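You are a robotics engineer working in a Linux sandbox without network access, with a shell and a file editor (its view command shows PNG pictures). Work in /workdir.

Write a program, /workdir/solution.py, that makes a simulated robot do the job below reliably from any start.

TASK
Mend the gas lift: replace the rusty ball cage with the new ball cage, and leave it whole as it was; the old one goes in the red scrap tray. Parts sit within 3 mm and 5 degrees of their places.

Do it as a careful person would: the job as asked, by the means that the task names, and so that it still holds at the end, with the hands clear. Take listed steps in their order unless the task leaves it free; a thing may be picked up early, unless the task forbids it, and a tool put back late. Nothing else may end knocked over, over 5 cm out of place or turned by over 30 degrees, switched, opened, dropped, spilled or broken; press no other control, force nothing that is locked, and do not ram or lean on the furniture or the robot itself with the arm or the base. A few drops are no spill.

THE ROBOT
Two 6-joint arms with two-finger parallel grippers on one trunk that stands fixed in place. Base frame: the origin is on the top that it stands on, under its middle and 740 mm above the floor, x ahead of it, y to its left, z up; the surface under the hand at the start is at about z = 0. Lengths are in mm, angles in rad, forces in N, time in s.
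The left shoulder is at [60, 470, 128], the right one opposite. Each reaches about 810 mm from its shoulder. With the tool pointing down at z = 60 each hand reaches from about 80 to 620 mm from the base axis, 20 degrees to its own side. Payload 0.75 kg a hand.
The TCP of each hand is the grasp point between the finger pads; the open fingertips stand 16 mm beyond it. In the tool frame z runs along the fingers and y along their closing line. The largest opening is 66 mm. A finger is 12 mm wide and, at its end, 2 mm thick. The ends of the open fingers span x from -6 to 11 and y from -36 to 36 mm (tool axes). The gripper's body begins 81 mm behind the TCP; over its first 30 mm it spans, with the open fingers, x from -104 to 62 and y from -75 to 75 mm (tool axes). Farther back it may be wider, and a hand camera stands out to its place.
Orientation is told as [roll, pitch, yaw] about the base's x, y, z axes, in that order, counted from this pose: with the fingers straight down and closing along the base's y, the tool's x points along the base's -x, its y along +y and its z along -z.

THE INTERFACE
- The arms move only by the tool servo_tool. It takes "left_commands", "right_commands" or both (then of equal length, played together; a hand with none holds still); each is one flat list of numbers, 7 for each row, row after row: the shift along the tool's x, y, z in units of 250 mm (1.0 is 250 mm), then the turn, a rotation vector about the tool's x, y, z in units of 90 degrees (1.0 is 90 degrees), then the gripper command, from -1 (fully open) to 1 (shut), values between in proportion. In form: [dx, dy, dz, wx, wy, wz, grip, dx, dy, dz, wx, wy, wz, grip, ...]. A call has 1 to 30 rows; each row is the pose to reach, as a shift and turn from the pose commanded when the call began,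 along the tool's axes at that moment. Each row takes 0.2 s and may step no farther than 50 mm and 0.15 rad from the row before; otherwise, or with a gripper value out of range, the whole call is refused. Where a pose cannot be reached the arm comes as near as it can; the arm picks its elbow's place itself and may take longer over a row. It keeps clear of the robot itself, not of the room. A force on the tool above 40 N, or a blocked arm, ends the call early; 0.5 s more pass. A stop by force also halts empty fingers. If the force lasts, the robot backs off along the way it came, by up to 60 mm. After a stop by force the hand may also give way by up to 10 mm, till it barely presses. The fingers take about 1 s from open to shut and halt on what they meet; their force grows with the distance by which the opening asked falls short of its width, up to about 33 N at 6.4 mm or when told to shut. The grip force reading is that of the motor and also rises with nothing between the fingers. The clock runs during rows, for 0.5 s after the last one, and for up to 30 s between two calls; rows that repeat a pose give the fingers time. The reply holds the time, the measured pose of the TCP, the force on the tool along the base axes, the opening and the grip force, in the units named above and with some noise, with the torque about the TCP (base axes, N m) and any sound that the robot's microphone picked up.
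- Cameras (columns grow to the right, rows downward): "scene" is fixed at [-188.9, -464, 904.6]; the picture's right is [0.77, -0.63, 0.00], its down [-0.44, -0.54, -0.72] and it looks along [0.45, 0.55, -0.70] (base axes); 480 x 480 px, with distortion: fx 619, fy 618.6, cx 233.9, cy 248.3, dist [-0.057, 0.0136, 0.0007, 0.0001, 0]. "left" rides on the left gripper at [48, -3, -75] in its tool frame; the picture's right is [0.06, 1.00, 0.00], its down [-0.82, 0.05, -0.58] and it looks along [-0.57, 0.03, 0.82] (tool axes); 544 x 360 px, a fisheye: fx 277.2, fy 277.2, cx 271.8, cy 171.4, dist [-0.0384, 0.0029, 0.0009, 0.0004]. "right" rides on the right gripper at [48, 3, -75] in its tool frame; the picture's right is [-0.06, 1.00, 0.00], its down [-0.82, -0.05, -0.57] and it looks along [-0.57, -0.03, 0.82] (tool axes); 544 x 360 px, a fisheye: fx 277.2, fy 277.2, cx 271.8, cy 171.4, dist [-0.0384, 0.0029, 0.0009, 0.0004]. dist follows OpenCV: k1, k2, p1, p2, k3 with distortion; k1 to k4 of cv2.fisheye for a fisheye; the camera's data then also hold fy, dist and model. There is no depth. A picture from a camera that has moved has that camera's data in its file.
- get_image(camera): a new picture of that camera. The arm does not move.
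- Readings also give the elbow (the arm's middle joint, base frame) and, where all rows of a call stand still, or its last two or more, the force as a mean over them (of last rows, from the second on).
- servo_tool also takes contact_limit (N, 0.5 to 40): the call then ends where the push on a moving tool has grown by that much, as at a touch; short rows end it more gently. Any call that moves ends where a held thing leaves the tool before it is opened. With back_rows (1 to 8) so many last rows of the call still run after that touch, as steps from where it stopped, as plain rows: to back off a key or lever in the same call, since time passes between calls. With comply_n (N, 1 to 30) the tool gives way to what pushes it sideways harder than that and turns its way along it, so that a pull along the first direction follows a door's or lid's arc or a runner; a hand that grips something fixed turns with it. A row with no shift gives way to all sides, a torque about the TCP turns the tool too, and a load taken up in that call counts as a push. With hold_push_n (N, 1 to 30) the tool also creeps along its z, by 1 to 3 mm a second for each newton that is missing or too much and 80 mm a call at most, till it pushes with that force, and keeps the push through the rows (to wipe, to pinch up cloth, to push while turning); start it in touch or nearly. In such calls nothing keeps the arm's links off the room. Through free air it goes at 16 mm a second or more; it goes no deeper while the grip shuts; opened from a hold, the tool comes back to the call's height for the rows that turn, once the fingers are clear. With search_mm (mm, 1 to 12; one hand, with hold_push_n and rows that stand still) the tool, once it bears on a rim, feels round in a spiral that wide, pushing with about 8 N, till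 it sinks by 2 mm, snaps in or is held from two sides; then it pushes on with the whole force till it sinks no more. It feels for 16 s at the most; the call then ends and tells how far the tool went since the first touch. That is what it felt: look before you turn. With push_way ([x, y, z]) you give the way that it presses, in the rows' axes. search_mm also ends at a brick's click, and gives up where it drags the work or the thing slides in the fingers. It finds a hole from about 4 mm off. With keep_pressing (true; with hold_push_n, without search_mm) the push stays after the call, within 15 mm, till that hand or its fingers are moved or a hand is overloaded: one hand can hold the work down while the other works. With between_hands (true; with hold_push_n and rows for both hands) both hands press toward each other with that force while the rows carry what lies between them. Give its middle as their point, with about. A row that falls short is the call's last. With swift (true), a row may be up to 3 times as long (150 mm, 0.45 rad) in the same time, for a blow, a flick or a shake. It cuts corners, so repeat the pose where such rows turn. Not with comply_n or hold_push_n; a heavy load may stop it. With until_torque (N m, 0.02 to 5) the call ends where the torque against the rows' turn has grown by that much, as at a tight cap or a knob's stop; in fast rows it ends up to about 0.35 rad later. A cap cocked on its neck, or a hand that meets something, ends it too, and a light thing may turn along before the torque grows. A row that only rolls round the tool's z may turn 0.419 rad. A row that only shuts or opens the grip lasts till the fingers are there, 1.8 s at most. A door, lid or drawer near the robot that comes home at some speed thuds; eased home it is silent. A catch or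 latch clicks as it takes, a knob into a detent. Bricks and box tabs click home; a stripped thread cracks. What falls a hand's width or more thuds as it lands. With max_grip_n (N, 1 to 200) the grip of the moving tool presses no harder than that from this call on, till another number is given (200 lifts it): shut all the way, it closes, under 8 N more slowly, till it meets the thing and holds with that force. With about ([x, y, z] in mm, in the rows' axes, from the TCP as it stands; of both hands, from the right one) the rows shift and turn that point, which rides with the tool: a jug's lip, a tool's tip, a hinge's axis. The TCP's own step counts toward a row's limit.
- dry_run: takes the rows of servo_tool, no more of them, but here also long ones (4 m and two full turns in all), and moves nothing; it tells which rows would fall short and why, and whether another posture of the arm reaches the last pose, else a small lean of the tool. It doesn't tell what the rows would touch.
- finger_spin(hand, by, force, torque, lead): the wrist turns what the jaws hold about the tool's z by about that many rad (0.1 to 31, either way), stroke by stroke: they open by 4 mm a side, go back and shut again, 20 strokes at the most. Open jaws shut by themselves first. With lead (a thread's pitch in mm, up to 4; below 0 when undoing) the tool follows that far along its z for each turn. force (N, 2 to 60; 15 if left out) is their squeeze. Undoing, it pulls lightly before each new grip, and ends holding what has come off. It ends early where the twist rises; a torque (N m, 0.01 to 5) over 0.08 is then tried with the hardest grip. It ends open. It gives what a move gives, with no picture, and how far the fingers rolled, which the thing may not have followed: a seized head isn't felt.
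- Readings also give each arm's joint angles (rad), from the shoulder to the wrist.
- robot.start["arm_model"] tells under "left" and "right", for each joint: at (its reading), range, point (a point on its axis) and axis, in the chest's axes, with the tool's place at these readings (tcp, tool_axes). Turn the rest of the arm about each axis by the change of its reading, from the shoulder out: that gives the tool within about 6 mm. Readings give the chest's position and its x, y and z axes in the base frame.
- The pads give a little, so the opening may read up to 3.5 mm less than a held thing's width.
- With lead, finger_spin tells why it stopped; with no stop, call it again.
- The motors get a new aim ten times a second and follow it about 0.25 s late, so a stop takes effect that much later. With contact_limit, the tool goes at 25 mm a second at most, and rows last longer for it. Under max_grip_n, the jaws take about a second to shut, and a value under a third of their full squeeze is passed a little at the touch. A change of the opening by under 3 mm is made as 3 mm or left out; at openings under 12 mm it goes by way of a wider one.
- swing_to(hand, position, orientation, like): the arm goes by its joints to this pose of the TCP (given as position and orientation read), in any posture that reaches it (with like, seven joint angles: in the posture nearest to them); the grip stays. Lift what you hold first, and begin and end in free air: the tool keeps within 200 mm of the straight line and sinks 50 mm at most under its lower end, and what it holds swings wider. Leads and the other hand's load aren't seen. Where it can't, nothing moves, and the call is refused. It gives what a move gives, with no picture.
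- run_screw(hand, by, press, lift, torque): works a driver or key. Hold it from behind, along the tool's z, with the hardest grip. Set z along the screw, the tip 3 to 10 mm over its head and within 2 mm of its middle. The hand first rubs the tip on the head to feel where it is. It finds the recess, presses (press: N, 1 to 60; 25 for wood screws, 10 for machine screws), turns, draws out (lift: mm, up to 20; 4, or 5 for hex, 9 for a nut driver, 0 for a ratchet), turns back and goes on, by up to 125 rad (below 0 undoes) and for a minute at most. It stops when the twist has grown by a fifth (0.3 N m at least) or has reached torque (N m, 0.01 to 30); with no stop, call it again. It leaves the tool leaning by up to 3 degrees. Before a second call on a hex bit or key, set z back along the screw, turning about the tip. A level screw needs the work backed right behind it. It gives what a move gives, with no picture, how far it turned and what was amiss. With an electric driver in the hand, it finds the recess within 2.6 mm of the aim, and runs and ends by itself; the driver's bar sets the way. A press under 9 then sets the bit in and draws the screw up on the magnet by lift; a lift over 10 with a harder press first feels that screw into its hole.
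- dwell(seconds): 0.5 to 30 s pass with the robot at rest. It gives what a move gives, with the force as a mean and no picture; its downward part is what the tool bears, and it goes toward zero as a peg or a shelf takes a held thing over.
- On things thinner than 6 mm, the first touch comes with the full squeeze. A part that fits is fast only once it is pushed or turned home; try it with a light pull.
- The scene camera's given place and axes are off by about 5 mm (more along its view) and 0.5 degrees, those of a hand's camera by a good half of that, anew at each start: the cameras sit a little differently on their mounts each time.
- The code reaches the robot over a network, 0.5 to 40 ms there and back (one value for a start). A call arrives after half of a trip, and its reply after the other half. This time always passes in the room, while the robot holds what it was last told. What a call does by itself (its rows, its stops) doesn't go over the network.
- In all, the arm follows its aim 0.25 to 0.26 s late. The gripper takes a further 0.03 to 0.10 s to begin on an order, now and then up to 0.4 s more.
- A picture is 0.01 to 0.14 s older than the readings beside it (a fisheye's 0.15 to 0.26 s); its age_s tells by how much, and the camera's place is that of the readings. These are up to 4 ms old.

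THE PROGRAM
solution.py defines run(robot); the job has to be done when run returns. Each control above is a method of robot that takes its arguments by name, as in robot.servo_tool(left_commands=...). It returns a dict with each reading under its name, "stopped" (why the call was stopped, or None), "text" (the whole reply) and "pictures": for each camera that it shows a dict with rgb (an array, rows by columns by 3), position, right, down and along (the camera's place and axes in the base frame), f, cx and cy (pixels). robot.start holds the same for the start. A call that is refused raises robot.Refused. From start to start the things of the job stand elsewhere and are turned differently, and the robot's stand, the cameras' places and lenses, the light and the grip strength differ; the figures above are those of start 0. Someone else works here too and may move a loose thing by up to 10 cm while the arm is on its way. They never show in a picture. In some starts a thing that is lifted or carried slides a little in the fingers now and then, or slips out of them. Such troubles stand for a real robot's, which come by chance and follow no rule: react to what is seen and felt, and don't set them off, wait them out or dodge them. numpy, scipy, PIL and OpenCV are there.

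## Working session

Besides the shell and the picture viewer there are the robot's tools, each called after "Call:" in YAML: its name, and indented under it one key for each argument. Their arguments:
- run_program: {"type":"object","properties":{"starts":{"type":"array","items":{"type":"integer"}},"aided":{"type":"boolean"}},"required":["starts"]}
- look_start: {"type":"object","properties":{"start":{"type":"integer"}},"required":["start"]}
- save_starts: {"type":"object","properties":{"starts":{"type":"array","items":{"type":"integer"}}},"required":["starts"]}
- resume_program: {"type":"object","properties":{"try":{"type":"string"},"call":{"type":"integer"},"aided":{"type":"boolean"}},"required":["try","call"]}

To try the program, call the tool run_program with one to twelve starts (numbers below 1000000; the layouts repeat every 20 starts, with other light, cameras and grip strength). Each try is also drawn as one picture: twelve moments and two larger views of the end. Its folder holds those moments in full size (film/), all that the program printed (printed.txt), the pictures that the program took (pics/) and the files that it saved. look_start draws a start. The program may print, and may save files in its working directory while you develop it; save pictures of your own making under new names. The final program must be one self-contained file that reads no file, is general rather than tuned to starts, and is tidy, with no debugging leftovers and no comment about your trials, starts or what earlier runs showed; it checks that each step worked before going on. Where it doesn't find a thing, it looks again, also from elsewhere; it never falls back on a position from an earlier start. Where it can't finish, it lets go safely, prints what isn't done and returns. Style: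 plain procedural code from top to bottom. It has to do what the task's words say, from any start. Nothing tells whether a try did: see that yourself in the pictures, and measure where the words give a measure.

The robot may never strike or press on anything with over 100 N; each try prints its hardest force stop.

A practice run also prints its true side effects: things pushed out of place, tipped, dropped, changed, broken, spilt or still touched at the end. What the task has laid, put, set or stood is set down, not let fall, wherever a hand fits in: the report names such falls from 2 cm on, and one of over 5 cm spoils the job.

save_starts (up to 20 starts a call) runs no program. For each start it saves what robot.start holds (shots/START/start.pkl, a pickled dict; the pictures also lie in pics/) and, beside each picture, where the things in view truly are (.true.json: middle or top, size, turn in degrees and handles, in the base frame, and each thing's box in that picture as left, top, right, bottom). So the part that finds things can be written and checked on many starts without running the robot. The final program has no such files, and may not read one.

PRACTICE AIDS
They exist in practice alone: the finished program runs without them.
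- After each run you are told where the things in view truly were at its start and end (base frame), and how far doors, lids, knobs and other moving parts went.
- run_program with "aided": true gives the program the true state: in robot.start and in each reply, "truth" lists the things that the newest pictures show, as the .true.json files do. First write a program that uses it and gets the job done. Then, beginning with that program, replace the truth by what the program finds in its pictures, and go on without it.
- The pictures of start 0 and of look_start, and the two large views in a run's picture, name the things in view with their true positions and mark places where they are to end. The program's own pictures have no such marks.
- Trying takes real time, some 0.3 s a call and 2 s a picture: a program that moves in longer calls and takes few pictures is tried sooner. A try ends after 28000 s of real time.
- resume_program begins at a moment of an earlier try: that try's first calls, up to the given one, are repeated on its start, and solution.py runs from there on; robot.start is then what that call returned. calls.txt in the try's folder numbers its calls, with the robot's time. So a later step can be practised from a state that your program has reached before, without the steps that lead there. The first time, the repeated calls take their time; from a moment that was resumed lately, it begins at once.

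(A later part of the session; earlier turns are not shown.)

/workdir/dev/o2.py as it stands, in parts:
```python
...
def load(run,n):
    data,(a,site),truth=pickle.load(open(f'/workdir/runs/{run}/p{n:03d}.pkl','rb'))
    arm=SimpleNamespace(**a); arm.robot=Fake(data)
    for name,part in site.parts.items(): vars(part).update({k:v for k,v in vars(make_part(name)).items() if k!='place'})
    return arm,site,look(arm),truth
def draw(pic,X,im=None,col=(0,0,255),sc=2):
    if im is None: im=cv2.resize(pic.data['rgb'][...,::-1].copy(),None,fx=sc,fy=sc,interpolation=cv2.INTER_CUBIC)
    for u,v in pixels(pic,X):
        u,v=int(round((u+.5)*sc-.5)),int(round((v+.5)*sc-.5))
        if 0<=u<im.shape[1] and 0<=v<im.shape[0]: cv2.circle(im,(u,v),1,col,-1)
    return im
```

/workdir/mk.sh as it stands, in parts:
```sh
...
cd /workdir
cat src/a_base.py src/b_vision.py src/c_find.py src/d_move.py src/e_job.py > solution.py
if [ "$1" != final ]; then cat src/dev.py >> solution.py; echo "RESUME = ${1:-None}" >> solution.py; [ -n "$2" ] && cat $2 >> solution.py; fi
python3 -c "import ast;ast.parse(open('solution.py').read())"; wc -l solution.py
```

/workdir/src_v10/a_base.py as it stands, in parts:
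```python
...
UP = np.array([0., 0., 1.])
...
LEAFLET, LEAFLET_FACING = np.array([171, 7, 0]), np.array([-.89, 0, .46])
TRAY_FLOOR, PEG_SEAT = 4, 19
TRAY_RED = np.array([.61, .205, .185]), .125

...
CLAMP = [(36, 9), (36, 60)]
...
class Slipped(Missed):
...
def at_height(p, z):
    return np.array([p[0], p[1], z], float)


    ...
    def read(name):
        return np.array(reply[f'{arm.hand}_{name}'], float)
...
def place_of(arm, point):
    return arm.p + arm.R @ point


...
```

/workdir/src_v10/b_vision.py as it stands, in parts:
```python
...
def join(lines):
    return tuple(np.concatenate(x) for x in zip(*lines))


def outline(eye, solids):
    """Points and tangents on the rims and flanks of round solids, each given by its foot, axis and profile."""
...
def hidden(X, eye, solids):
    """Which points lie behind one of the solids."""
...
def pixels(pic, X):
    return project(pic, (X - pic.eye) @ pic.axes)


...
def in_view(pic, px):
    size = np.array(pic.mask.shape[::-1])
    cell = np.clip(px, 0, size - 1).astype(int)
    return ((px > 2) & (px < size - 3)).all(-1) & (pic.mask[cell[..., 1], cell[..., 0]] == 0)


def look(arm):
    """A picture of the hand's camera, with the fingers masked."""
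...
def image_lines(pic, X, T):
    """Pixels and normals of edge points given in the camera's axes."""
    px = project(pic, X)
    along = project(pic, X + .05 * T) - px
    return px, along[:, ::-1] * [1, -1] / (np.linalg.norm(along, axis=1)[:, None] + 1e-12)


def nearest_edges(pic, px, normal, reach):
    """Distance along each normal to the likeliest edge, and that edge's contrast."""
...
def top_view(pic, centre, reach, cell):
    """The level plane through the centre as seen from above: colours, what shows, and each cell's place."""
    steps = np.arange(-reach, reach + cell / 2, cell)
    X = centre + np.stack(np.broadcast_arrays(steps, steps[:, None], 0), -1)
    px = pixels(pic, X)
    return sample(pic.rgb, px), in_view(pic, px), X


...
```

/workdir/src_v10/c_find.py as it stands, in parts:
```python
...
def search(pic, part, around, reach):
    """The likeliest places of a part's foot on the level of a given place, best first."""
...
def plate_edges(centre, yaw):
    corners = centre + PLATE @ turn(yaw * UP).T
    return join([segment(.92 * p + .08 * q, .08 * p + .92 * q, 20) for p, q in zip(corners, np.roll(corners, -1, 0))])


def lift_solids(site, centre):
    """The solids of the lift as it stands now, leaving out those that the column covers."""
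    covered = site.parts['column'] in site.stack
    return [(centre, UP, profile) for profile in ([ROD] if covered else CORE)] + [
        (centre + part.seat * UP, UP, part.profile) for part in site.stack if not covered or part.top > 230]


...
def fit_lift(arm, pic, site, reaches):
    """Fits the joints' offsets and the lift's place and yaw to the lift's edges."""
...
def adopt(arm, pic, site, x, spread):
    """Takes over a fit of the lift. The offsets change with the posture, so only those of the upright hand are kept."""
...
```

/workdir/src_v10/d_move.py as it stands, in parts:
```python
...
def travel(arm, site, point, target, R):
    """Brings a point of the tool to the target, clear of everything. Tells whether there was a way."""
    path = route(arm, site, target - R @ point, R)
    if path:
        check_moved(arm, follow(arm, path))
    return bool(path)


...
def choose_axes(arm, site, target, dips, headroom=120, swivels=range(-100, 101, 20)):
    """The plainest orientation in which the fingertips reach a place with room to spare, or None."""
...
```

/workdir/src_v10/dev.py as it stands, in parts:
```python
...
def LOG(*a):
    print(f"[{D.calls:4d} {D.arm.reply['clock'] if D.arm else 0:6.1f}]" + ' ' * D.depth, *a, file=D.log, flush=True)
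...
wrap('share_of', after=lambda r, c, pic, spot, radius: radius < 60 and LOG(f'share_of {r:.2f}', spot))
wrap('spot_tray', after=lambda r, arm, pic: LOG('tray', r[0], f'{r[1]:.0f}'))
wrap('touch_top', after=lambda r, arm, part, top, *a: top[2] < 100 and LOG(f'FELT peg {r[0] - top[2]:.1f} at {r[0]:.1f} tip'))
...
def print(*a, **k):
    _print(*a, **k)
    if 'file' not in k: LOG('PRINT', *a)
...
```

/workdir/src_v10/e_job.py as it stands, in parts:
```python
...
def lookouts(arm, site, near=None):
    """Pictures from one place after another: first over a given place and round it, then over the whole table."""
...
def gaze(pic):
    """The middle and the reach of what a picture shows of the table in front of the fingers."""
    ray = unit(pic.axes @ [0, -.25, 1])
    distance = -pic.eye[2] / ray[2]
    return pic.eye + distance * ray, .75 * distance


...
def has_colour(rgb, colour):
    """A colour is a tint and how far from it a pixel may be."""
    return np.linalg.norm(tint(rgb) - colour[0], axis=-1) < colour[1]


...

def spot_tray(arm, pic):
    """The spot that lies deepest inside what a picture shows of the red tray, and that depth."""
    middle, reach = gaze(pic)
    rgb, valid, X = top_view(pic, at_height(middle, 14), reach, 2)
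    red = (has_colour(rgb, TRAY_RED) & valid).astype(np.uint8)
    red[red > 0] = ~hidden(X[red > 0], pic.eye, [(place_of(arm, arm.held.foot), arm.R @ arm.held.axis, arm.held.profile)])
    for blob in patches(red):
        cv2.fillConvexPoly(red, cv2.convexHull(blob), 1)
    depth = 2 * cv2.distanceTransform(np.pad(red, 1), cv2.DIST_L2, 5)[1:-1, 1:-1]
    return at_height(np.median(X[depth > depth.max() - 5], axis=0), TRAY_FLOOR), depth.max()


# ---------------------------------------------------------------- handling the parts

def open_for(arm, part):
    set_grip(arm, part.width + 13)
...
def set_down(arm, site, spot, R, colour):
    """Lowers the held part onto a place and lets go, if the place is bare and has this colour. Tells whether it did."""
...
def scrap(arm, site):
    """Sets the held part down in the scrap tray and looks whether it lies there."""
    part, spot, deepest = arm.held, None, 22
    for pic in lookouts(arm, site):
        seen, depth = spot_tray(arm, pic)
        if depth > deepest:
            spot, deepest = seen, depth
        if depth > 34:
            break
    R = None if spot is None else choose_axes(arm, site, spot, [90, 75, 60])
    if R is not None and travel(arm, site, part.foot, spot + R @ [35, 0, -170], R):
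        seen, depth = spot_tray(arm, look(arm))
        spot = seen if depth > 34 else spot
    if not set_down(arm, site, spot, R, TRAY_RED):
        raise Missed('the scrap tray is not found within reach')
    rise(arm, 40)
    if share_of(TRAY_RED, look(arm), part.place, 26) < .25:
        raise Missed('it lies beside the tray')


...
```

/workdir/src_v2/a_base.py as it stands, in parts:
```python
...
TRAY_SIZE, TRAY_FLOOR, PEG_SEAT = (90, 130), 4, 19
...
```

View /workdir/runs/043_start128/film.png

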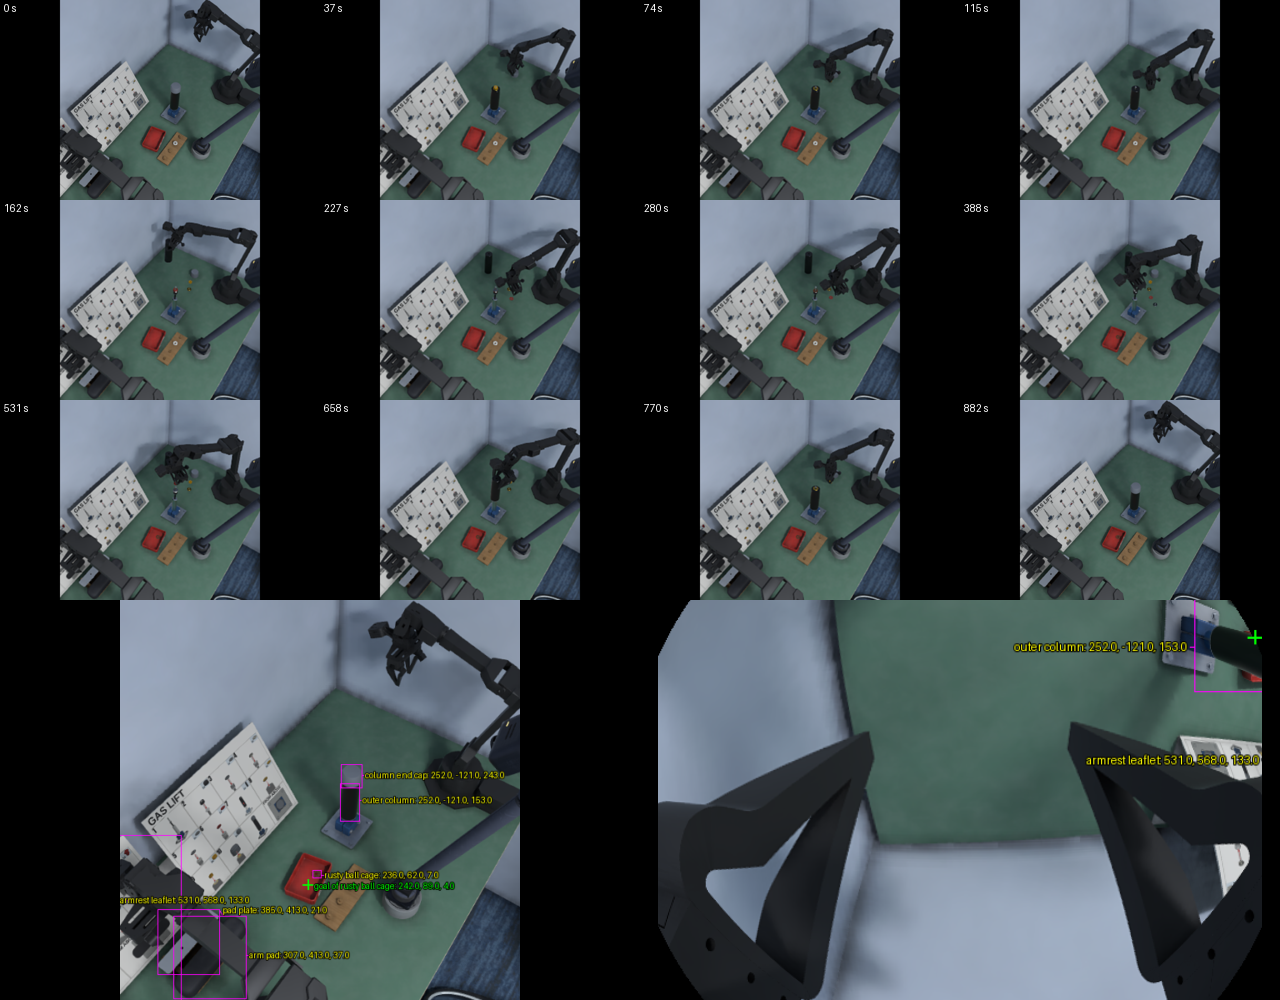

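```bash
cd /workdir && for s in 115 117 120 121 122 123 124 125 126 127 128 129; do echo "## $s"; awk '/===== rusty/{f=1} /===== new cage/{f=0} f' runs/043_start$s/log.txt | grep -E "tray|look|share_of|descended|slide" | tail -12 | sed 's/  */ /g' | cut -c1-150 | grep -E "tray|look|descended"; done
```

```text
## 115
[ 361 449.7] look p045 tip [ 398.7 -204.6 282.3] w 21.5 [('rusty', [410.0, -207.0, 283.0], 1)]
[ 361 449.7] tray [309.9 104.2 4.0] 42
[ 363 454.9] look p046 tip [205.4 52.4 133.8] w 21.5 [('rusty', [217.0, 50.0, 135.0], 30)]
[ 363 454.9] tray [296.9 128.7 4.0] 54
[ 365 456.9] look p047 tip [297.0 128.4 123.1] w 21.5 [('rusty', [310.0, 126.0, 124.0], 31)]
[ 377 467.1] descended True miss [ 0.8 1.5 20.2]
[ 382 472.6] look p048 tip [294.5 126.9 71.7] w 37.4 
## 117
[ 287 323.9] look p026 tip [ 397.4 -206.6 281.8] w 21.8 [('rusty', [388.0, -193.0, 284.0], 1)]
[ 287 323.9] tray [295.3 90.0 4.0] 47
[ 289 328.8] look p027 tip [241.9 34.1 156.9] w 21.8 [('rusty', [230.0, 43.0, 155.0], 15)]
[ 289 328.8] tray [294.8 86.4 4.0] 41
[ 291 330.6] look p028 tip [294.9 84.5 123.5] w 21.8 [('rusty', [282.0, 93.0, 121.0], 15)]
[ 305 342.0] descended True miss [ 0.0 0.4 18.3]
[ 310 347.4] look p029 tip [294.5 85.6 70.0] w 37.4 
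## 120
[ 335 366.0] look p025 tip [ 288.4 -101.7 283.9] w 22.5 [('rusty', [285.0, -101.0, 285.0], 0)]
[ 335 366.0] tray [303.7 -43.1 4.0] 39
[ 337 369.8] look p026 tip [224.8 -43.8 158.5] w 22.5 [('rusty', [219.0, -41.0, 160.0], 15)]
[ 337 369.8] tray [300.3 -30.1 4.0] 37
[ 339 371.6] look p027 tip [303.2 -31.2 117.1] w 22.5 [('rusty', [297.0, -29.0, 118.0], 15)]
[ 349 380.0] descended True miss [ 2.0 -0.1 16.9]
[ 354 386.4] look p028 tip [303.0 -31.2 69.9] w 37.2 
## 121
[ 243 273.7] look p020 tip [ 399.0 -205.0 281.3] w 22.8 [('rusty', [397.0, -201.0, 282.0], 0)]
[ 243 273.7] tray [363.9 -42.0 4.0] 46
[ 245 277.1] look p021 tip [346.1 -70.1 171.6] w 22.8 [('rusty', [343.0, -66.0, 172.0], 0)]
[ 245 277.1] tray [359.3 -50.9 4.0] 37
[ 247 281.7] look p022 tip [360.0 -51.2 112.8] w 22.8 [('rusty', [357.0, -47.0, 113.0], 0)]
[ 258 291.0] descended True miss [ 0.7 1.2 16.7]
[ 263 296.5] look p023 tip [363.0 -52.7 71.8] w 36.8 
## 122
[ 258 286.9] look p021 tip [ 400.8 -208.4 283.7] w 21.2 [('rusty', [396.0, -207.0, 284.0], 1)]
[ 258 286.9] tray [291.7 90.5 4.0] 45
[ 260 291.7] look p022 tip [238.0 32.4 157.4] w 21.2 [('rusty', [232.0, 34.0, 158.0], 15)]
[ 260 291.7] tray [293.8 80.0 4.0] 40
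[ 262 293.4] look p023 tip [293.0 77.8 124.9] w 21.2 [('rusty', [286.0, 79.0, 125.0], 16)]
[ 274 303.5] descended True miss [ 0.7 1.3 16.2]
[ 279 309.0] look p024 tip [291.8 82.2 62.6] w 37.2 
## 123
[ 292 325.3] look p027 tip [ 398.6 -206.5 282.1] w 22.8 [('rusty', [397.0, -200.0, 284.0], 1)]
[ 292 325.3] tray [260.0 71.8 4.0] 52
[ 294 329.6] look p028 tip [234.1 -2.5 160.0] w 22.8 [('rusty', [231.0, 1.0, 163.0], 16)]
[ 294 329.6] tray [265.4 50.8 4.0] 47
[ 296 331.3] look p029 tip [267.4 52.8 120.3] w 22.8 [('rusty', [263.0, 57.0, 123.0], 16)]
[ 305 339.1] descended True miss [ 0.7 0.7 15.1]
[ 310 344.5] look p030 tip [268.9 46.2 68.7] w 37.6 
## 124
[ 300 336.3] look p026 tip [ 397.1 -206.1 285.1] w 21.2 [('rusty', [404.0, -207.0, 288.0], 0)]
[ 300 336.3] tray [267.4 89.8 4.0] 51
[ 302 340.6] look p027 tip [218.9 30.4 156.3] w 21.2 [('rusty', [227.0, 32.0, 157.0], 15)]
[ 302 340.6] tray [270.8 76.9 4.0] 38
[ 304 342.4] look p028 tip [272.5 76.0 121.9] w 21.2 [('rusty', [281.0, 76.0, 122.0], 15)]
[ 313 350.4] descended True miss [ 1.4 0.9 18.1]
[ 318 356.0] look p029 tip [272.3 76.4 67.6] w 37.2 
## 125
[ 224 256.2] look p020 tip [ 400.4 -206.7 278.6] w 21.2 [('rusty', [405.0, -219.0, 280.0], 1)]
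[ 224 256.2] tray [245.6 93.7 4.0] 47
[ 226 260.9] look p021 tip [197.4 31.8 161.8] w 21.2 [('rusty', [208.0, 24.0, 162.0], 15)]
[ 226 260.9] tray [227.7 88.8 4.0] 44
[ 228 262.6] look p022 tip [228.5 90.1 118.0] w 21.2 [('rusty', [240.0, 81.0, 118.0], 15)]
[ 240 272.5] descended True miss [ 1.0 1.2 19.4]
[ 245 278.1] look p023 tip [229.4 90.3 74.5] w 37.3 
## 126
[ 294 328.3] look p026 tip [ 397.9 -204.0 282.1] w 22.8 [('rusty', [401.0, -202.0, 284.0], 1)]
[ 294 328.3] tray [352.9 49.6 4.0] 47
[ 296 332.2] look p027 tip [315.1 -19.5 153.9] w 22.8 [('rusty', [317.0, -20.0, 153.0], 15)]
[ 296 332.2] tray [350.2 43.6 4.0] 43
[ 298 333.9] look p028 tip [351.8 41.4 128.1] w 22.8 [('rusty', [354.0, 41.0, 127.0], 16)]
[ 309 343.0] descended True miss [ 0.4 0.9 17.6]
[ 314 348.5] look p029 tip [352.5 40.2 68.3] w 36.8 
## 127
[ 309 338.0] look p026 tip [ 398.5 -204.7 282.7] w 22.7 [('rusty', [401.0, -202.0, 285.0], 1)]
[ 309 338.0] tray [329.7 38.5 4.0] 40
[ 311 341.8] look p027 tip [292.9 -31.6 158.1] w 21.4 [('rusty', [296.0, -30.0, 159.0], 16)]
[ 311 341.8] tray [331.4 30.8 4.0] 34
[ 313 343.8] look p028 tip [329.0 37.4 122.2] w 21.4 [('rusty', [331.0, 39.0, 123.0], 16)]
[ 325 353.8] descended True miss [ 0.5 1.3 17.8]
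[ 330 359.4] look p029 tip [335.8 41.3 70.9] w 37.4 
## 128
[ 266 316.6] look p024 tip [ 399.1 -206.6 280.4] w 21.3 [('rusty', [403.0, -208.0, 283.0], 0)]
[ 266 316.6] tray [237.8 75.9 4.0] 44
[ 268 321.3] look p025 tip [190.3 13.8 157.6] w 21.3 [('rusty', [195.0, 9.0, 161.0], 15)]
[ 268 321.3] tray [233.8 66.1 4.0] 40
[ 270 323.2] look p026 tip [231.2 66.5 123.9] w 21.3 [('rusty', [236.0, 63.0, 128.0], 16)]
[ 279 331.4] descended True miss [ 0.0 0.6 15.8]
[ 284 337.0] look p027 tip [232.7 65.3 67.2] w 37.2 
## 129
[ 322 378.6] look p033 tip [ 398.3 -206.2 285.1] w 21.2 [('rusty', [391.0, -206.0, 286.0], 0)]
[ 322 378.6] tray [234.4 105.1 4.0] 45
[ 324 383.7] look p034 tip [168.0 64.0 155.5] w 21.2 [('rusty', [159.0, 64.0, 156.0], 15)]
[ 324 383.7] tray [215.2 113.8 4.0] 47
[ 326 385.5] look p035 tip [216.3 113.8 125.5] w 21.2 [('rusty', [207.0, 113.0, 126.0], 16)]
[ 335 393.4] descended True miss [ 0.3 1.4 18.7]
[ 340 398.9] look p036 tip [214.3 112.2 74.1] w 37.3 
```

```bash
cd /workdir && cat dev/o2.py dev/pv.py
```

```text
import sys,pickle,numpy as np,cv2
src=''.join(open(f'/workdir/src/{n}.py').read() for n in ('a_base','b_vision','c_find','d_move','e_job'))
exec(src)
np.set_printoptions(precision=2,suppress=True,linewidth=200)
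class Fake:
    def __init__(s,data): s.data=data
    def get_image(s,camera): return {'pictures':{camera:s.data}}
def load(run,n):
    data,(a,site),truth=pickle.load(open(f'/workdir/runs/{run}/p{n:03d}.pkl','rb'))
    arm=SimpleNamespace(**a); arm.robot=Fake(data)
    for name,part in site.parts.items(): vars(part).update({k:v for k,v in vars(make_part(name)).items() if k!='place'})
    return arm,site,look(arm),truth
def draw(pic,X,im=None,col=(0,0,255),sc=2):
    if im is None: im=cv2.resize(pic.data['rgb'][...,::-1].copy(),None,fx=sc,fy=sc,interpolation=cv2.INTER_CUBIC)
    for u,v in pixels(pic,X):
        u,v=int(round((u+.5)*sc-.5)),int(round((v+.5)*sc-.5))
        if 0<=u<im.shape[1] and 0<=v<im.shape[0]: cv2.circle(im,(u,v),1,col,-1)
    return im
#!/usr/bin/env python3
# pv.py run cols scale crop|- n n n ... : montage of pNNN.pkl pictures -> v/out.png
import sys,pickle,cv2,numpy as np
run,cols,sc,crop=sys.argv[1:5]; cols=int(cols); sc=float(sc); ims=[]
for n in sys.argv[5:]:
    r=run
    if ':' in n: r,n=n.split(':')
    im=pickle.load(open(f'/workdir/runs/{r}/p{int(n):03d}.pkl','rb'))[0]['rgb'][...,::-1].copy()
    if crop!='-': x0,y0,x1,y1=map(int,crop.split(',')); im=im[y0:y1,x0:x1]
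    im=cv2.resize(im,None,fx=sc,fy=sc,interpolation=cv2.INTER_CUBIC if sc>1 else cv2.INTER_AREA)
    cv2.putText(im,n,(4,14),0,.5,(0,255,255),1); ims.append(im)
while len(ims)%cols: ims.append(ims[0]*0)
cv2.imwrite('/workdir/v/out.png',np.vstack([np.hstack(ims[i:i+cols]) for i in range(0,len(ims),cols)]))
```

```bash
cd /workdir && python3 dev/pv.py 043_start128 3 0.8 - 24 25 26 043_start127:26 043_start127:27 043_start127:28 043_start121:20 043_start121:21 043_start121:22 043_start120:25 043_start120:26 043_start120:27
```

```text
(no output)
```

View /workdir/v/out.png

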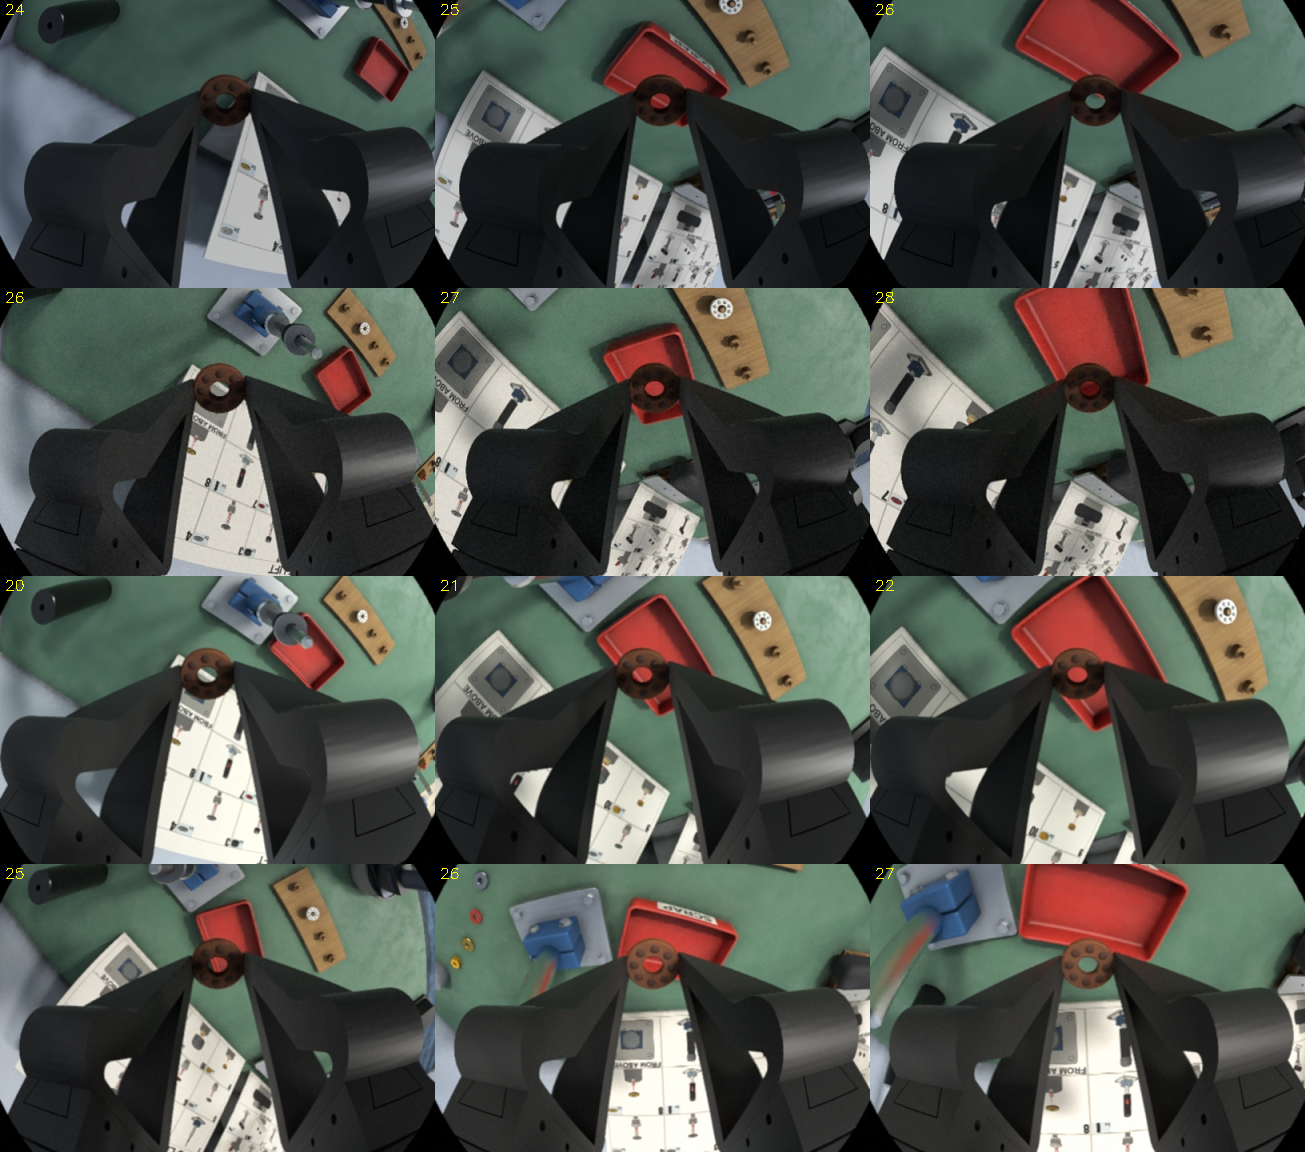

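```bash
cd /workdir && cat > /tmp/t30.py <<'E'
import re,glob,os,sys,time
exec(open('/workdir/dev/o2.py').read())
def spot_tray2(arm, pic, z=20):
    middle, reach = gaze(pic)
    rgb, valid, X = top_view(pic, at_height(middle, z), reach, 3)
    valid[valid] = ~hidden(X[valid], pic.eye, [(place_of(arm, arm.held.foot), arm.R @ arm.held.axis, arm.held.profile)])
    evidence, best = np.where(has_colour(rgb, TRAY_RED), 1., -1.) * valid, (None, 0)
    for yaw in range(0, 180, 10):
        shape = cv2.fillConvexPoly(np.zeros((57, 57)), np.int32(cv2.boxPoints(((28.5, 28.5), (130/3, 90/3), yaw))), 1)
        score = cv2.filter2D(evidence, -1, shape / shape.sum(), borderType=cv2.BORDER_CONSTANT)
        if score.max() > best[1]:
            best = at_height(X[score > score.max() - .02].mean(0), TRAY_FLOOR), score.max()
    return best
rows=[]
for d in sorted(glob.glob('/workdir/runs/043_start*')+glob.glob('/workdir/runs/035_start*')+glob.glob('/workdir/runs/034_start*')):
    L=open(d+'/log.txt').read().split('\n'); run=os.path.basename(d); k=0
    for i,l in enumerate(L):
        if '] tray [' in l:
            n=int(re.search(r'look p(\d+)',L[i-1]).group(1))
            try: arm,site,pic,truth=load(run,n)
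            except Exception as e: print(run,n,e); continue
            t={x['name']:x for x in truth}
            if 'red scrap tray' not in t: 
                print(run,n,'tray not in view',spot_tray(arm,pic)[1],'%.2f'%spot_tray2(arm,pic)[1]); continue
            T=np.array(t['red scrap tray'].get('centre') or t['red scrap tray'].get('top'))
            a=spot_tray(arm,pic); b=spot_tray2(arm,pic)
            off=np.zeros(3)
            if 'rusty ball cage' in t: off=np.array(t['rusty ball cage']['centre'])-place_of(arm,arm.held.foot)
            eb=(b[0]+off-T)[:2] if b[0] is not None else np.full(2,np.nan)
            print(run,n,'z%.0f'%arm.p[2],'old',(a[0]+off-T)[:2].round(),'%.0f'%a[1],' new',eb.round(),'%.2f'%b[1])
            rows.append((arm.p[2],np.linalg.norm((a[0]+off-T)[:2]),np.linalg.norm(eb),b[1]))
r=np.array(rows)
for m in (r[:,0]>250,r[:,0]<250): print(m.sum(),np.nanmedian(r[m],0),np.nanmax(r[m],0))
E
python3 /tmp/t30.py | tail -100
```

```text
034_start100 20 z300 old [-19. -25.] 36  new [2. 0.] 0.41
034_start100 21 z297 old [-5.  2.] 48  new [-3.  1.] 0.86
034_start101 24 z297 old [ -6. -33.] 34  new [4. 1.] 0.38
034_start101 25 z295 old [0. 4.] 48  new [-1.  4.] 0.27
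034_start101 26 z294 old [2. 0.] 53  new [ 1. -6.] 0.75
034_start102 23 z292 old [-20. -49.] 8  new [-5.  6.] 0.05
034_start102 24 z298 old [ 0. -5.] 48  new [-2. -3.] 0.88
034_start103 23 z296 old [-20. -27.] 37  new [-0. -1.] 0.45
034_start104 20 z294 old [-54. -29.] 26  new [-15.  -3.] 0.25
034_start104 21 z301 old [-25.  -8.] 50  new [-24. -13.] 0.91
034_start105 25 z298 old [-11. -38.] 26  new [2. 1.] 0.21
034_start105 26 z298 old [ -0. -12.] 46  new [ 0. -8.] 0.70
034_start106 24 tray not in view 26.362797 0.21
034_start106 25 tray not in view 32.756596 0.53
034_start106 26 z294 old [5. 3.] 56  new [5. 2.] 0.84
034_start107 23 z297 old [36.  8.] 19  new [ 1. -0.] 0.18
034_start107 24 z298 old [-11. -24.] 43  new [ 2. -2.] 0.63
034_start108 17 z300 old [ -1. -36.] 28  new [15.  3.] 0.29
034_start108 18 z300 old [16.  8.] 48  new [16.  9.] 0.86
034_start109 18 z302 old [ -7. -19.] 32  new [ 3. -1.] 0.44
034_start109 19 z295 old [ 13. -19.] 45  new [ 4. -8.] 0.65
034_start17 22 z295 old [-27. -53.] 16  new [ 4. -3.] 0.09
034_start17 23 z297 old [ -6. -10.] 47  new [-6. -9.] 0.81
034_start19 20 z296 old [-24. -39.] 16  new [-8. 12.] 0.10
034_start19 21 z298 old [-6.  1.] 46  new [-4. -3.] 0.80
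035_start102 19 z293 old [-21. -51.] 8  new [-6.  6.] 0.04
035_start102 20 z300 old [-2. -6.] 48  new [-3. -3.] 0.88
035_start110 25 z300 old [-12. -16.] 29  new [-0.  1.] 0.46
035_start110 26 z298 old [-3.  2.] 47  new [-2. -0.] 0.85
035_start111 19 z298 old [-13. -17.] 38  new [7. 4.] 0.48
035_start111 20 z298 old [11. 17.] 52  new [13. 10.] 0.77
035_start112 19 z299 old [-16. -39.] 25  new [2. 4.] 0.21
035_start112 20 z297 old [-0.  1.] 47  new [ 0. -2.] 0.82
035_start113 19 z296 old [-48. -44.] 12  new [-3.  3.] 0.06
035_start113 20 z297 old [-14. -21.] 46  new [-3. -4.] 0.67
035_start114 20 z299 old [-34. -52.] 14  new [-0.  1.] 0.10
035_start114 21 z298 old [ -5. -20.] 45  new [-0. -0.] 0.69
035_start116 25 z296 old [20. 47.] 26  new [-1.  3.] 0.27
035_start116 26 z300 old [-10.   1.] 33  new [12.  1.] 0.47
035_start116 27 z294 old [2. 7.] 54  new [1. 2.] 0.91
035_start118 25 z294 old [-27. -36.] 12  new [-1. 23.] 0.05
035_start118 26 z300 old [ -1. -18.] 45  new [1. 3.] 0.71
035_start119 45 z293 old [-25. -37.] 15  new [-8. 13.] 0.12
035_start119 46 z296 old [-9. -1.] 47  new [-10.  -3.] 0.86
035_start17 19 z298 old [-28. -49.] 17  new [-4.  2.] 0.11
035_start17 20 z300 old [-9. -8.] 47  new [-8. -8.] 0.84
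043_start115 44 z296 old [  47. -140.] 4  new [ -34. -181.] 0.00
043_start115 45 z298 old [ 11. -17.] 42  new [11. -4.] 0.67
043_start115 46 z149 old [-2.  7.] 54  new [3. 2.] 0.71
043_start117 25 z293 old [-32. -54.] 10  new [3. 2.] 0.03
043_start117 26 z298 old [ -2. -13.] 47  new [-2. -8.] 0.79
043_start117 27 z173 old [ -5. -22.] 41  new [2. 4.] 0.46
043_start120 25 z300 old [-13. -26.] 39  new [ 4. -1.] 0.47
043_start120 26 z175 old [-19. -11.] 37  new [ 1. -1.] 0.47
043_start121 19 z294 old [-14. -40.] 24  new [-0.  2.] 0.23
043_start121 20 z297 old [ -4. -19.] 46  new [ 6. 30.] 0.40
043_start121 21 z188 old [-10. -28.] 37  new [2. 2.] 0.40
043_start122 20 z291 old [ 59. -28.] 8  new [-4. -6.] 0.03
043_start122 21 z300 old [ -0. -10.] 45  new [ 0. -5.] 0.83
043_start122 22 z174 old [  0. -21.] 40  new [-0. -0.] 0.52
043_start123 26 z298 old [-25. -30.] 33  new [1. 0.] 0.38
043_start123 27 z298 old [-6.  5.] 52  new [-2.  2.] 0.95
043_start123 28 z176 old [ -2. -19.] 47  new [3. 0.] 0.54
043_start124 25 z294 old [-54. -30.] 24  new [-13.  -4.] 0.23
043_start124 26 z301 old [-22. -10.] 51  new [-19. -13.] 0.94
043_start124 27 z172 old [-17. -21.] 38  new [-0.  2.] 0.46
043_start125 19 z297 old [-10. -47.] 21  new [ 29. -11.] 0.18
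043_start125 20 z295 old [ 12. -18.] 47  new [11. -5.] 0.73
043_start125 21 z178 old [ -0. -18.] 44  new [1. 4.] 0.62
043_start126 25 z297 old [32.  2.] 20  new [-4.  9.] 0.14
043_start126 26 z298 old [  4. -12.] 47  new [ 4. -2.] 0.83
043_start126 27 z170 old [ -0. -21.] 43  new [1. 1.] 0.58
043_start127 25 z297 old [32. 21.] 25  new [-14.  24.] 0.23
043_start127 26 z299 old [-13. -26.] 40  new [ 2. -3.] 0.56
043_start127 27 z174 old [-11. -35.] 34  new [3. 0.] 0.40
043_start128 23 z303 old [ -9. -38.] 28  new [ 6. -2.] 0.36
043_start128 24 z296 old [ -1. -15.] 44  new [-0. -4.] 0.61
043_start128 25 z174 old [ -5. -28.] 40  new [0. 0.] 0.46
043_start129 32 z299 old [  5. -31.] 30  new [9. 1.] 0.31
043_start129 33 z301 old [19. -8.] 45  new [13.  0.] 0.36
043_start129 34 z172 old [-2.  0.] 47  new [1. 0.] 0.73
67 [297.52  25.02   5.38   0.46] [302.69 148.05 184.22   0.95]
12 [173.62  21.72   2.39   0.5 ] [187.55  36.36   4.1    0.73]
```

```bash
cd /workdir && python3 - <<'E'
p='src/e_job.py'; s=open(p).read()
a=s.index('def spot_tray('); b=s.index('# ---------------------------------------------------------------- handling the parts')
s=s[:a]+'''def spot_tray(arm, pic):
    """The middle of the tray's outline where it covers the most red and the least else, and how much of it is red."""
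    middle, reach = gaze(pic)
    rgb, valid, X = top_view(pic, at_height(middle, TRAY_RIM), reach, 3)
    valid[valid] = ~hidden(X[valid], pic.eye, [(place_of(arm, arm.held.foot), arm.R @ arm.held.axis, arm.held.profile)])
    evidence, best = np.where(has_colour(rgb, TRAY_RED), 1., -1.) * valid, (None, 0)
    for yaw in range(0, 180, 10):
        shape = cv2.fillConvexPoly(np.zeros((57, 57)), np.int32(cv2.boxPoints(((28.5, 28.5), TRAY_SIZE / 3, yaw))), 1)
        score = cv2.filter2D(evidence, -1, shape / shape.sum(), borderType=cv2.BORDER_CONSTANT)
        if score.max() > best[1]:
            best = at_height(X[score > score.max() - .02].mean(0), TRAY_FLOOR), score.max()
    return best


'''+s[b:]
old=s[s.index("    part, spot, deepest = arm.held, None, 22"):s.index("    if not set_down(arm, site, spot, R, TRAY_RED):")]
s=s.replace(old,'''    part, spot, best = arm.held, None, .15
    for pic in lookouts(arm, site):
        seen, share = spot_tray(arm, pic)
        if share > best:
            spot, best = seen, share
        if share > .4:
            break
    R = None if spot is None else choose_axes(arm, site, spot, [90, 75, 60])
    if R is not None and travel(arm, site, part.foot, spot + R @ [35, 0, -170], R):
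        seen, share = spot_tray(arm, look(arm))
        spot = seen if share > .25 else spot
''')
open(p,'w').write(s)
p='src/a_base.py'; s=open(p).read()
s=s.replace("TRAY_FLOOR, PEG_SEAT = 4, 19\n","PEG_SEAT = 19\nTRAY_SIZE, TRAY_FLOOR, TRAY_RIM = np.array([130, 90]), 4, 20\n")
open(p,'w').write(s)
p='src/dev.py'; s=open(p).read()
s=s.replace("LOG('tray', r[0], f'{r[1]:.0f}')","LOG('tray', r[0], f'{r[1]:.2f}')")
open(p,'w').write(s)
E
grep -n "patches" src/*.py; sed -i 's/^def spot_tray2/def spot_tray2/' /tmp/t30.py; python3 - <<'E'
exec(open('/workdir/dev/o2.py').read())
arm,site,pic,truth=load('043_start128',25); print(spot_tray(arm,pic))
E
./lg.sh 043_start122 41 75; ./lg.sh 043_start123 114 125;  ./lg.sh 043_start115 535 550
```

```text
src/b_vision.py:173:def patches(mask):
src/e_job.py:115:    """Feet and axes that a part lying on its side might have, from the patches of its colour and size."""
src/e_job.py:122:    for blob in patches(alike):
(array([238.95,  94.52,   4.  ]), np.float64(0.46082621082621056))
[41 44.5] slide [311.5 -470.7 60.0] miss [1.9 0.4 0.8] F [-2.6 0.9 -2.1]
[41 44.5] ===== clip park real 56
[42 45.9] grip 35 -> 34.8 tip [313.7 -470.4 61.1] F [-2.2 0.1 -2.3]
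[43 51.4] travel True [292.8 -87.3 263.5] miss [-0.8 -2.2 1.9] [0.2 -0.5 -0.2]
[44 51.4] look p006 tip [292.1 -89.5 265.4] w 34.8 
[44 51.4] fit_lift 0.64 moves tip by [-0.4 0.8 -1.9] off [0.1 -0.2 0.3 -1.2 -1.3 1.4] [292.7 -87.6]
[45 52.6] grip 14 -> 13.8 tip [291.6 -88.8 263.3] F [0.8 2.2 3.6]
[45 52.6] descend [291.6 -88.8 263.3] to [292.7 -87.6 239.0] (6.0,) F [0.8 2.2 3.6]
[46 53.3] nudge [0.8 0.9 -2.2] -> [292.6 -88.8 263.2] F [2.5 3.5 5.3] w 13.8
[47 54.0] nudge [0.1 0.9 -2.3] -> [293.0 -87.9 262.3] F [-2.3 -3.1 -0.9] w 13.8
[48 54.7] nudge [-0.2 0.2 -2.2] -> [293.2 -87.9 260.9] F [1.3 3.0 5.6] w 13.8
[49 55.4] nudge [-0.3 0.2 -2.3] -> [292.6 -87.2 257.4] F [3.3 4.2 5.6] w 13.8
[50 56.1] nudge [0.1 -0.3 -2.3] -> [292.4 -86.9 255.3] F [2.0 3.9 5.5] w 13.8
[51 56.9] nudge [0.2 -0.5 -2.3] -> [293.0 -87.4 252.4] F [2.4 3.3 4.5] w 13.8
[52 57.6] nudge [-0.2 -0.1 -2.2] -> [291.9 -87.3 249.6] F [2.9 4.3 4.1] w 13.8
[53 58.3] nudge [0.6 -0.2 -2.1] -> [291.7 -87.5 248.6] F [-0.3 1.2 7.2] w 14.0
[54 59.0] nudge [0.7 -0.1 -2.1] -> [291.7 -87.4 248.5] F [4.1 8.5 17.4] w 13.8
[54 59.0] descended True miss [-1.1 0.2 9.5]
[55 59.7] ease tip [291.7 -87.4 248.5] F [3.1 5.5 11.5]
[56 61.0] grip 35 -> 34.0 tip [299.2 -92.0 248.6] F [8.1 3.7 12.2]
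[56 61.0] FELT clip 0.5 at 248.5 tip [299.2 -92.0 248.6] ()
[56 61.0] descend [299.2 -92.0 248.6] to [292.7 -87.6 240.5] () F [8.1 3.7 12.2]
[57 61.7] nudge [-4.5 3.1 -2.0] -> [299.0 -91.9 248.5] F [12.8 4.5 18.4] w 33.8
[57 61.7] descended True miss [6.3 -4.3 8.0]
[58 62.5] ease tip [299.3 -92.1 248.5] F [5.0 2.9 14.3]
[59 63.9] grip 0 -> 7.5 tip [292.2 -87.6 248.4] F [0.4 2.7 11.6]
[60 65.2] grip 35 -> 34.5 tip [302.6 -94.8 248.5] F [5.9 -2.0 11.8]
[61 67.1] slide [302.6 -94.8 276.1] miss [0.2 -1.9 1.6] F [0.3 -1.8 -0.2]
[61 67.1] PRINT clip: the fingers did not shut squarely on it (7.5 mm); trying again
[62 68.0] grip 35 -> 35.5 tip [303.1 -96.1 277.6] F [2.1 5.3 3.6]
[63 69.5] travel True [292.7 -87.6 263.5] miss [0.5 1.2 -7.2] [-0.6 0.3 0.0]
[64 69.5] look p007 tip [293.2 -86.4 256.3] w 35.5 
[64 69.5] fit_lift 0.70 moves tip by [0.2 -0.4 0.0] off [0.2 -0.2 0.3 -1.3 -1.2 1.5] [292.7 -87.5]
[65 70.9] grip 14 -> 14.5 tip [293.4 -86.9 256.4] F [2.3 2.7 1.3]
[65 70.9] descend [293.4 -86.9 256.4] to [292.7 -87.5 239.0] (6.0,) F [2.3 2.7 1.3]
[66 71.6] nudge [-0.5 -0.4 -2.2] -> [293.0 -87.2 254.3] F [7.3 9.3 6.7] w 14.5
[67 72.3] nudge [-0.2 -0.2 -2.2] -> [292.9 -87.1 251.9] F [6.1 9.8 6.5] w 14.5
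[68 73.0] nudge [-0.2 -0.3 -2.1] -> [292.6 -87.6 251.2] F [6.6 9.3 7.0] w 14.5
[69 73.7] nudge [0.0 0.1 -2.1] -> [292.8 -87.9 249.8] F [6.2 9.5 5.3] w 14.5
[70 74.5] nudge [-0.1 0.2 -2.4] -> [292.5 -87.9 248.4] F [5.3 6.6 6.3] w 14.5
[71 75.2] nudge [0.1 0.3 -2.0] -> [292.5 -87.8 248.4] F [5.7 8.9 11.9] w 14.5
[71 75.2] descended True miss [-0.2 -0.3 9.4]
[72 75.9] ease tip [292.5 -87.8 248.5] F [-0.1 -1.2 -0.8]
[73 77.0] grip 35 -> 35.5 tip [292.4 -87.8 248.5] F [3.1 3.8 2.0]
[73 77.0] FELT clip 0.4 at 248.4 tip [292.4 -87.8 248.5] ()
[73 77.0] descend [292.4 -87.8 248.5] to [292.7 -87.5 240.4] () F [3.1 3.8 2.0]
[74 77.7] nudge [0.2 0.2 -2.0] -> [292.0 -86.9 246.8] F [3.8 6.2 3.7] w 35.5
[75 78.4] nudge [0.5 -0.5 -2.0] -> [291.5 -87.2 244.5] F [4.3 7.8 7.0] w 35.5
[114 119.6] slide [272.4 -336.7 29.5] miss [0.2 -0.8 1.6] F [-4.7 -2.0 -3.0]
[114 119.6] ===== column park real 140
[115 120.9] grip 63 -> 63.2 tip [273.4 -337.2 32.3] F [-4.8 -2.1 -2.3]
[116 125.2] travel True [288.1 -161.4 263.5] miss [-2.8 -0.9 1.8] [0.4 -0.5 0.2]
[117 125.2] look p010 tip [285.2 -162.3 265.3] w 63.2 
[117 125.2] fit_lift 0.47 moves tip by [0.6 0.3 0.0] off [0.2 0.3 -0.3 -3.3 1.1 1.6] [288.2 -161.4]
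[117 125.2] fit_lift 0.47 moves tip by [0.6 0.3 0.0] off [0.2 0.3 -0.3 -3.3 1.1 1.6] [288.2 -161.4]
[117 125.2] fit_lift 0.45 moves tip by [0.6 0.3 0.0] off [0.2 0.3 -0.3 -3.3 1.1 1.5] [288.2 -161.4]
[117 125.2] PRINT column: the lift does not look as it should; trying again
[118 126.4] grip 63 -> 63.2 tip [285.3 -162.3 265.0] F [-2.7 -4.8 -3.6]
[119 127.7] travel True [288.1 -161.4 263.5] miss [-1.1 0.8 -1.1] [-0.2 0.2 0.1]
[120 127.7] look p011 tip [287.0 -160.6 262.4] w 63.2 
[120 127.7] fit_lift 0.61 moves tip by [-0.4 -0.0 -0.0] off [0.2 0.1 -0.0 -3.3 1.1 1.6] [288.1 -161.3]
[121 129.3] slide [288.1 -161.3 246.0] miss [1.3 1.5 -2.0] F [3.7 6.0 4.8]
[122 130.8] grip 14 -> 13.9 tip [289.2 -159.8 243.5] F [2.7 3.9 3.0]
[122 130.8] descend [289.2 -159.8 243.5] to [288.1 -161.3 224.0] (6.0,) F [2.7 3.9 3.0]
[123 131.5] nudge [-0.8 -1.1 -2.2] -> [289.0 -161.3 241.2] F [3.9 6.1 4.7] w 13.9
[124 132.2] nudge [-0.6 -0.0 -2.1] -> [287.9 -160.9 239.3] F [4.3 5.4 3.9] w 13.9
[125 132.9] nudge [0.2 -0.3 -2.2] -> [287.9 -161.1 237.3] F [3.4 5.8 4.4] w 13.9
[535 632.2] look p060 tip [274.9 -81.7 272.5] w 22.9 [('fibre', [286.0, -84.0, 274.0], 176)]
[535 632.2] fit_lift 0.60 moves tip by [-0.4 -0.0 -0.0] off [-0.0 -0.1 0.2 1.3 2.2 1.6] [275.8 -83.9]
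[535 632.2] fit_part fibre washer 0.60 [274.6 -81.9 271.7] d [0.1 -0.2 -0.4] tilt [2.3 4.1]
[535 632.2] load fibre washer [2.6 -0.2 16.7] [-4.9 -0.1]
[535 632.2] descend [274.6 -81.9 271.7] to [275.8 -83.9 219.0] (7,) F [-4.0 -6.7 -7.6]
[536 633.2] nudge [0.8 -1.4 -2.2] -> [276.1 -83.6 267.4] F [-0.9 -1.4 -2.4] w 22.9
[537 633.9] nudge [-0.2 -0.2 -2.2] -> [276.9 -84.2 266.6] F [4.0 9.0 6.3] w 22.9
[538 634.7] nudge [-0.8 0.1 -2.2] -> [276.3 -83.8 264.6] F [2.7 3.2 1.7] w 22.9
[539 635.4] nudge [-0.4 -0.1 -2.2] -> [275.5 -83.9 263.1] F [5.4 7.8 7.1] w 22.9
[540 636.2] nudge [0.2 -0.1 -2.2] -> [275.4 -84.6 260.3] F [4.0 7.2 5.3] w 22.9
[541 636.9] nudge [0.3 0.4 -2.2] -> [276.1 -84.4 257.5] F [4.6 7.7 6.0] w 22.9
[542 637.7] nudge [-0.2 0.3 -2.1] -> [275.8 -83.7 254.5] F [6.1 7.4 6.8] w 22.9
[543 638.4] nudge [0.0 -0.1 -2.2] -> [274.5 -83.0 251.1] F [5.8 8.6 4.5] w 22.9
[544 639.1] nudge [0.9 -0.6 -2.1] -> [275.6 -83.5 249.2] F [3.7 7.9 5.5] w 22.9
[545 639.8] nudge [0.1 -0.3 -2.1] -> [275.8 -84.3 247.4] F [4.9 10.4 6.9] w 22.9
[546 640.6] nudge [-0.0 0.2 -2.1] -> [275.7 -84.0 245.8] F [4.7 8.2 5.9] w 22.9
[547 641.3] nudge [0.0 0.0 -2.1] -> [275.5 -84.2 243.3] F [5.6 8.6 6.5] w 22.9
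[548 642.0] nudge [0.2 0.1 -2.2] -> [275.7 -84.2 242.6] F [3.2 4.4 3.7] w 22.9
[549 642.8] nudge [0.1 0.1 -2.2] -> [275.7 -83.9 239.6] F [2.3 7.2 7.1] w 22.9
[550 643.5] nudge [0.0 -0.1 -2.2] -> [275.9 -84.0 236.4] F [2.5 7.9 6.5] w 22.9
```

```bash
cd /workdir && python3 - <<'E'
import re,glob,numpy as np
rows=[]
for d in sorted(glob.glob('runs/043_start*')+glob.glob('runs/03[2-5]_start*')+glob.glob('runs/041_start*')):
    step='find'; L=open(d+'/log.txt').read().split('\n')
    for i,l in enumerate(L):
        if '=====' in l: step=' '.join(l.split('=====')[1].split()[:-2])
        m=re.search(r'fit_lift ([\d.]+) moves tip by \[(.*?)\]',l)
        if m and step!='find':
            first='look p' in L[i-1]
            rows.append((float(m.group(1)),d[5:],step,first,m.group(2),l[1:5]))
s=np.array([r[0] for r in rows if r[3]])
print(len(s),np.percentile(s,[0,.5,1,2,5,10,50]))
for r in rows:
    if r[0]<.53: print(r)
E
```

```text
1423 [0.34 0.48 0.52 0.56 0.59 0.61 0.69]
(0.52, '032_start4', 'clip park', True, ' 0.8  0.2 -1.2', '  43')
(0.41, '032_start4', 'column put_on', True, '-0.6  0.9 -0.0', ' 502')
(0.52, '034_start103', 'clip put_on', True, '-0.3  0.4 -0.0', ' 672')
(0.38, '034_start104', 'column put_on', True, ' 0.7  0.1 -1.9', ' 515')
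(0.45, '034_start108', 'column put_on', True, '-0.6 -0.3  0.4', ' 456')
(0.34, '034_start17', 'column put_on', True, ' 1.1 -0.4  1.6', ' 585')
(0.52, '034_start17', 'column put_on', True, ' 1.1 -1.3 -3.4', ' 635')
(0.51, '035_start113', 'column park', True, '0.3 0.2 0.0', ' 108')
(0.34, '035_start17', 'column put_on', True, '0.1 0.5 0.7', ' 472')
(0.34, '041_start11', 'cap park', True, '-0.8  4.3  2.1', '   7')
(0.49, '043_start115', 'fibre washer put_on', True, '0.1 0.6 0.0', ' 533')
(0.49, '043_start115', 'fibre washer put_on', False, '0.5 0.5 0.0', ' 533')
(0.49, '043_start115', 'fibre washer put_on', False, '0.4 0.5 0.0', ' 533')
(0.47, '043_start123', 'column park', True, '0.6 0.3 0.0', ' 117')
(0.47, '043_start123', 'column park', False, '0.6 0.3 0.0', ' 117')
(0.45, '043_start123', 'column park', False, '0.6 0.3 0.0', ' 117')
(0.48, '043_start124', 'column put_on', True, ' 0.5  0.6 -0.9', ' 545')
(0.48, '043_start128', 'column put_on', True, '-1.1  0.1  0.1', ' 563')
(0.52, '043_start129', 'new cage put_on', True, '-0.1 -0.0 -0.0', ' 365')
(0.51, '043_start129', 'race put_on', True, '-0.6  0.1  0.0', ' 461')
```

```bash
cd /workdir && cat > /tmp/t31.py <<'E'
exec(open('/workdir/dev/o2.py').read())
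ims=[]
for run,n in (('043_start123',10),('043_start115',59)):
    arm,site,pic,truth=load(run,n)
    x,share,spread=fit_lift(arm,pic,site,()); adopt(arm,pic,site,x,spread)
    solids=lift_solids(site,site.centre)
    X,T=join([plate_edges(site.centre,x[8]),outline(pic.eye,solids)])
    load_=[(arm.p+arm.R@arm.held.foot,arm.R@arm.held.axis,arm.held.profile)] if arm.held else []
    ok=~hidden(X,pic.eye,solids+[(site.centre,UP,CLAMP)]+load_)&in_view(pic,pixels(pic,X))
    px,normal=image_lines(pic,(X-pic.eye)@pic.axes,T@pic.axes)
    d,c=nearest_edges(pic,px,normal,2)
    good=(abs(d)<.8)&(c>4)
    im=draw(pic,X[ok&good],None,(0,255,0),4); im=draw(pic,X[ok&~good],im,(0,0,255),4)
    print(share,ok.sum(),ok[:80].sum(),(ok&good)[:80].sum(),(ok&good)[80:].sum())
    ims.append(im[0:800,700:1500])
cv2.imwrite('/workdir/v/out.png',np.hstack(ims))
E
python3 /tmp/t31.py
```

```text
0.46621621621621623 296 39 26 107
0.4880952380952381 336 53 27 139
```

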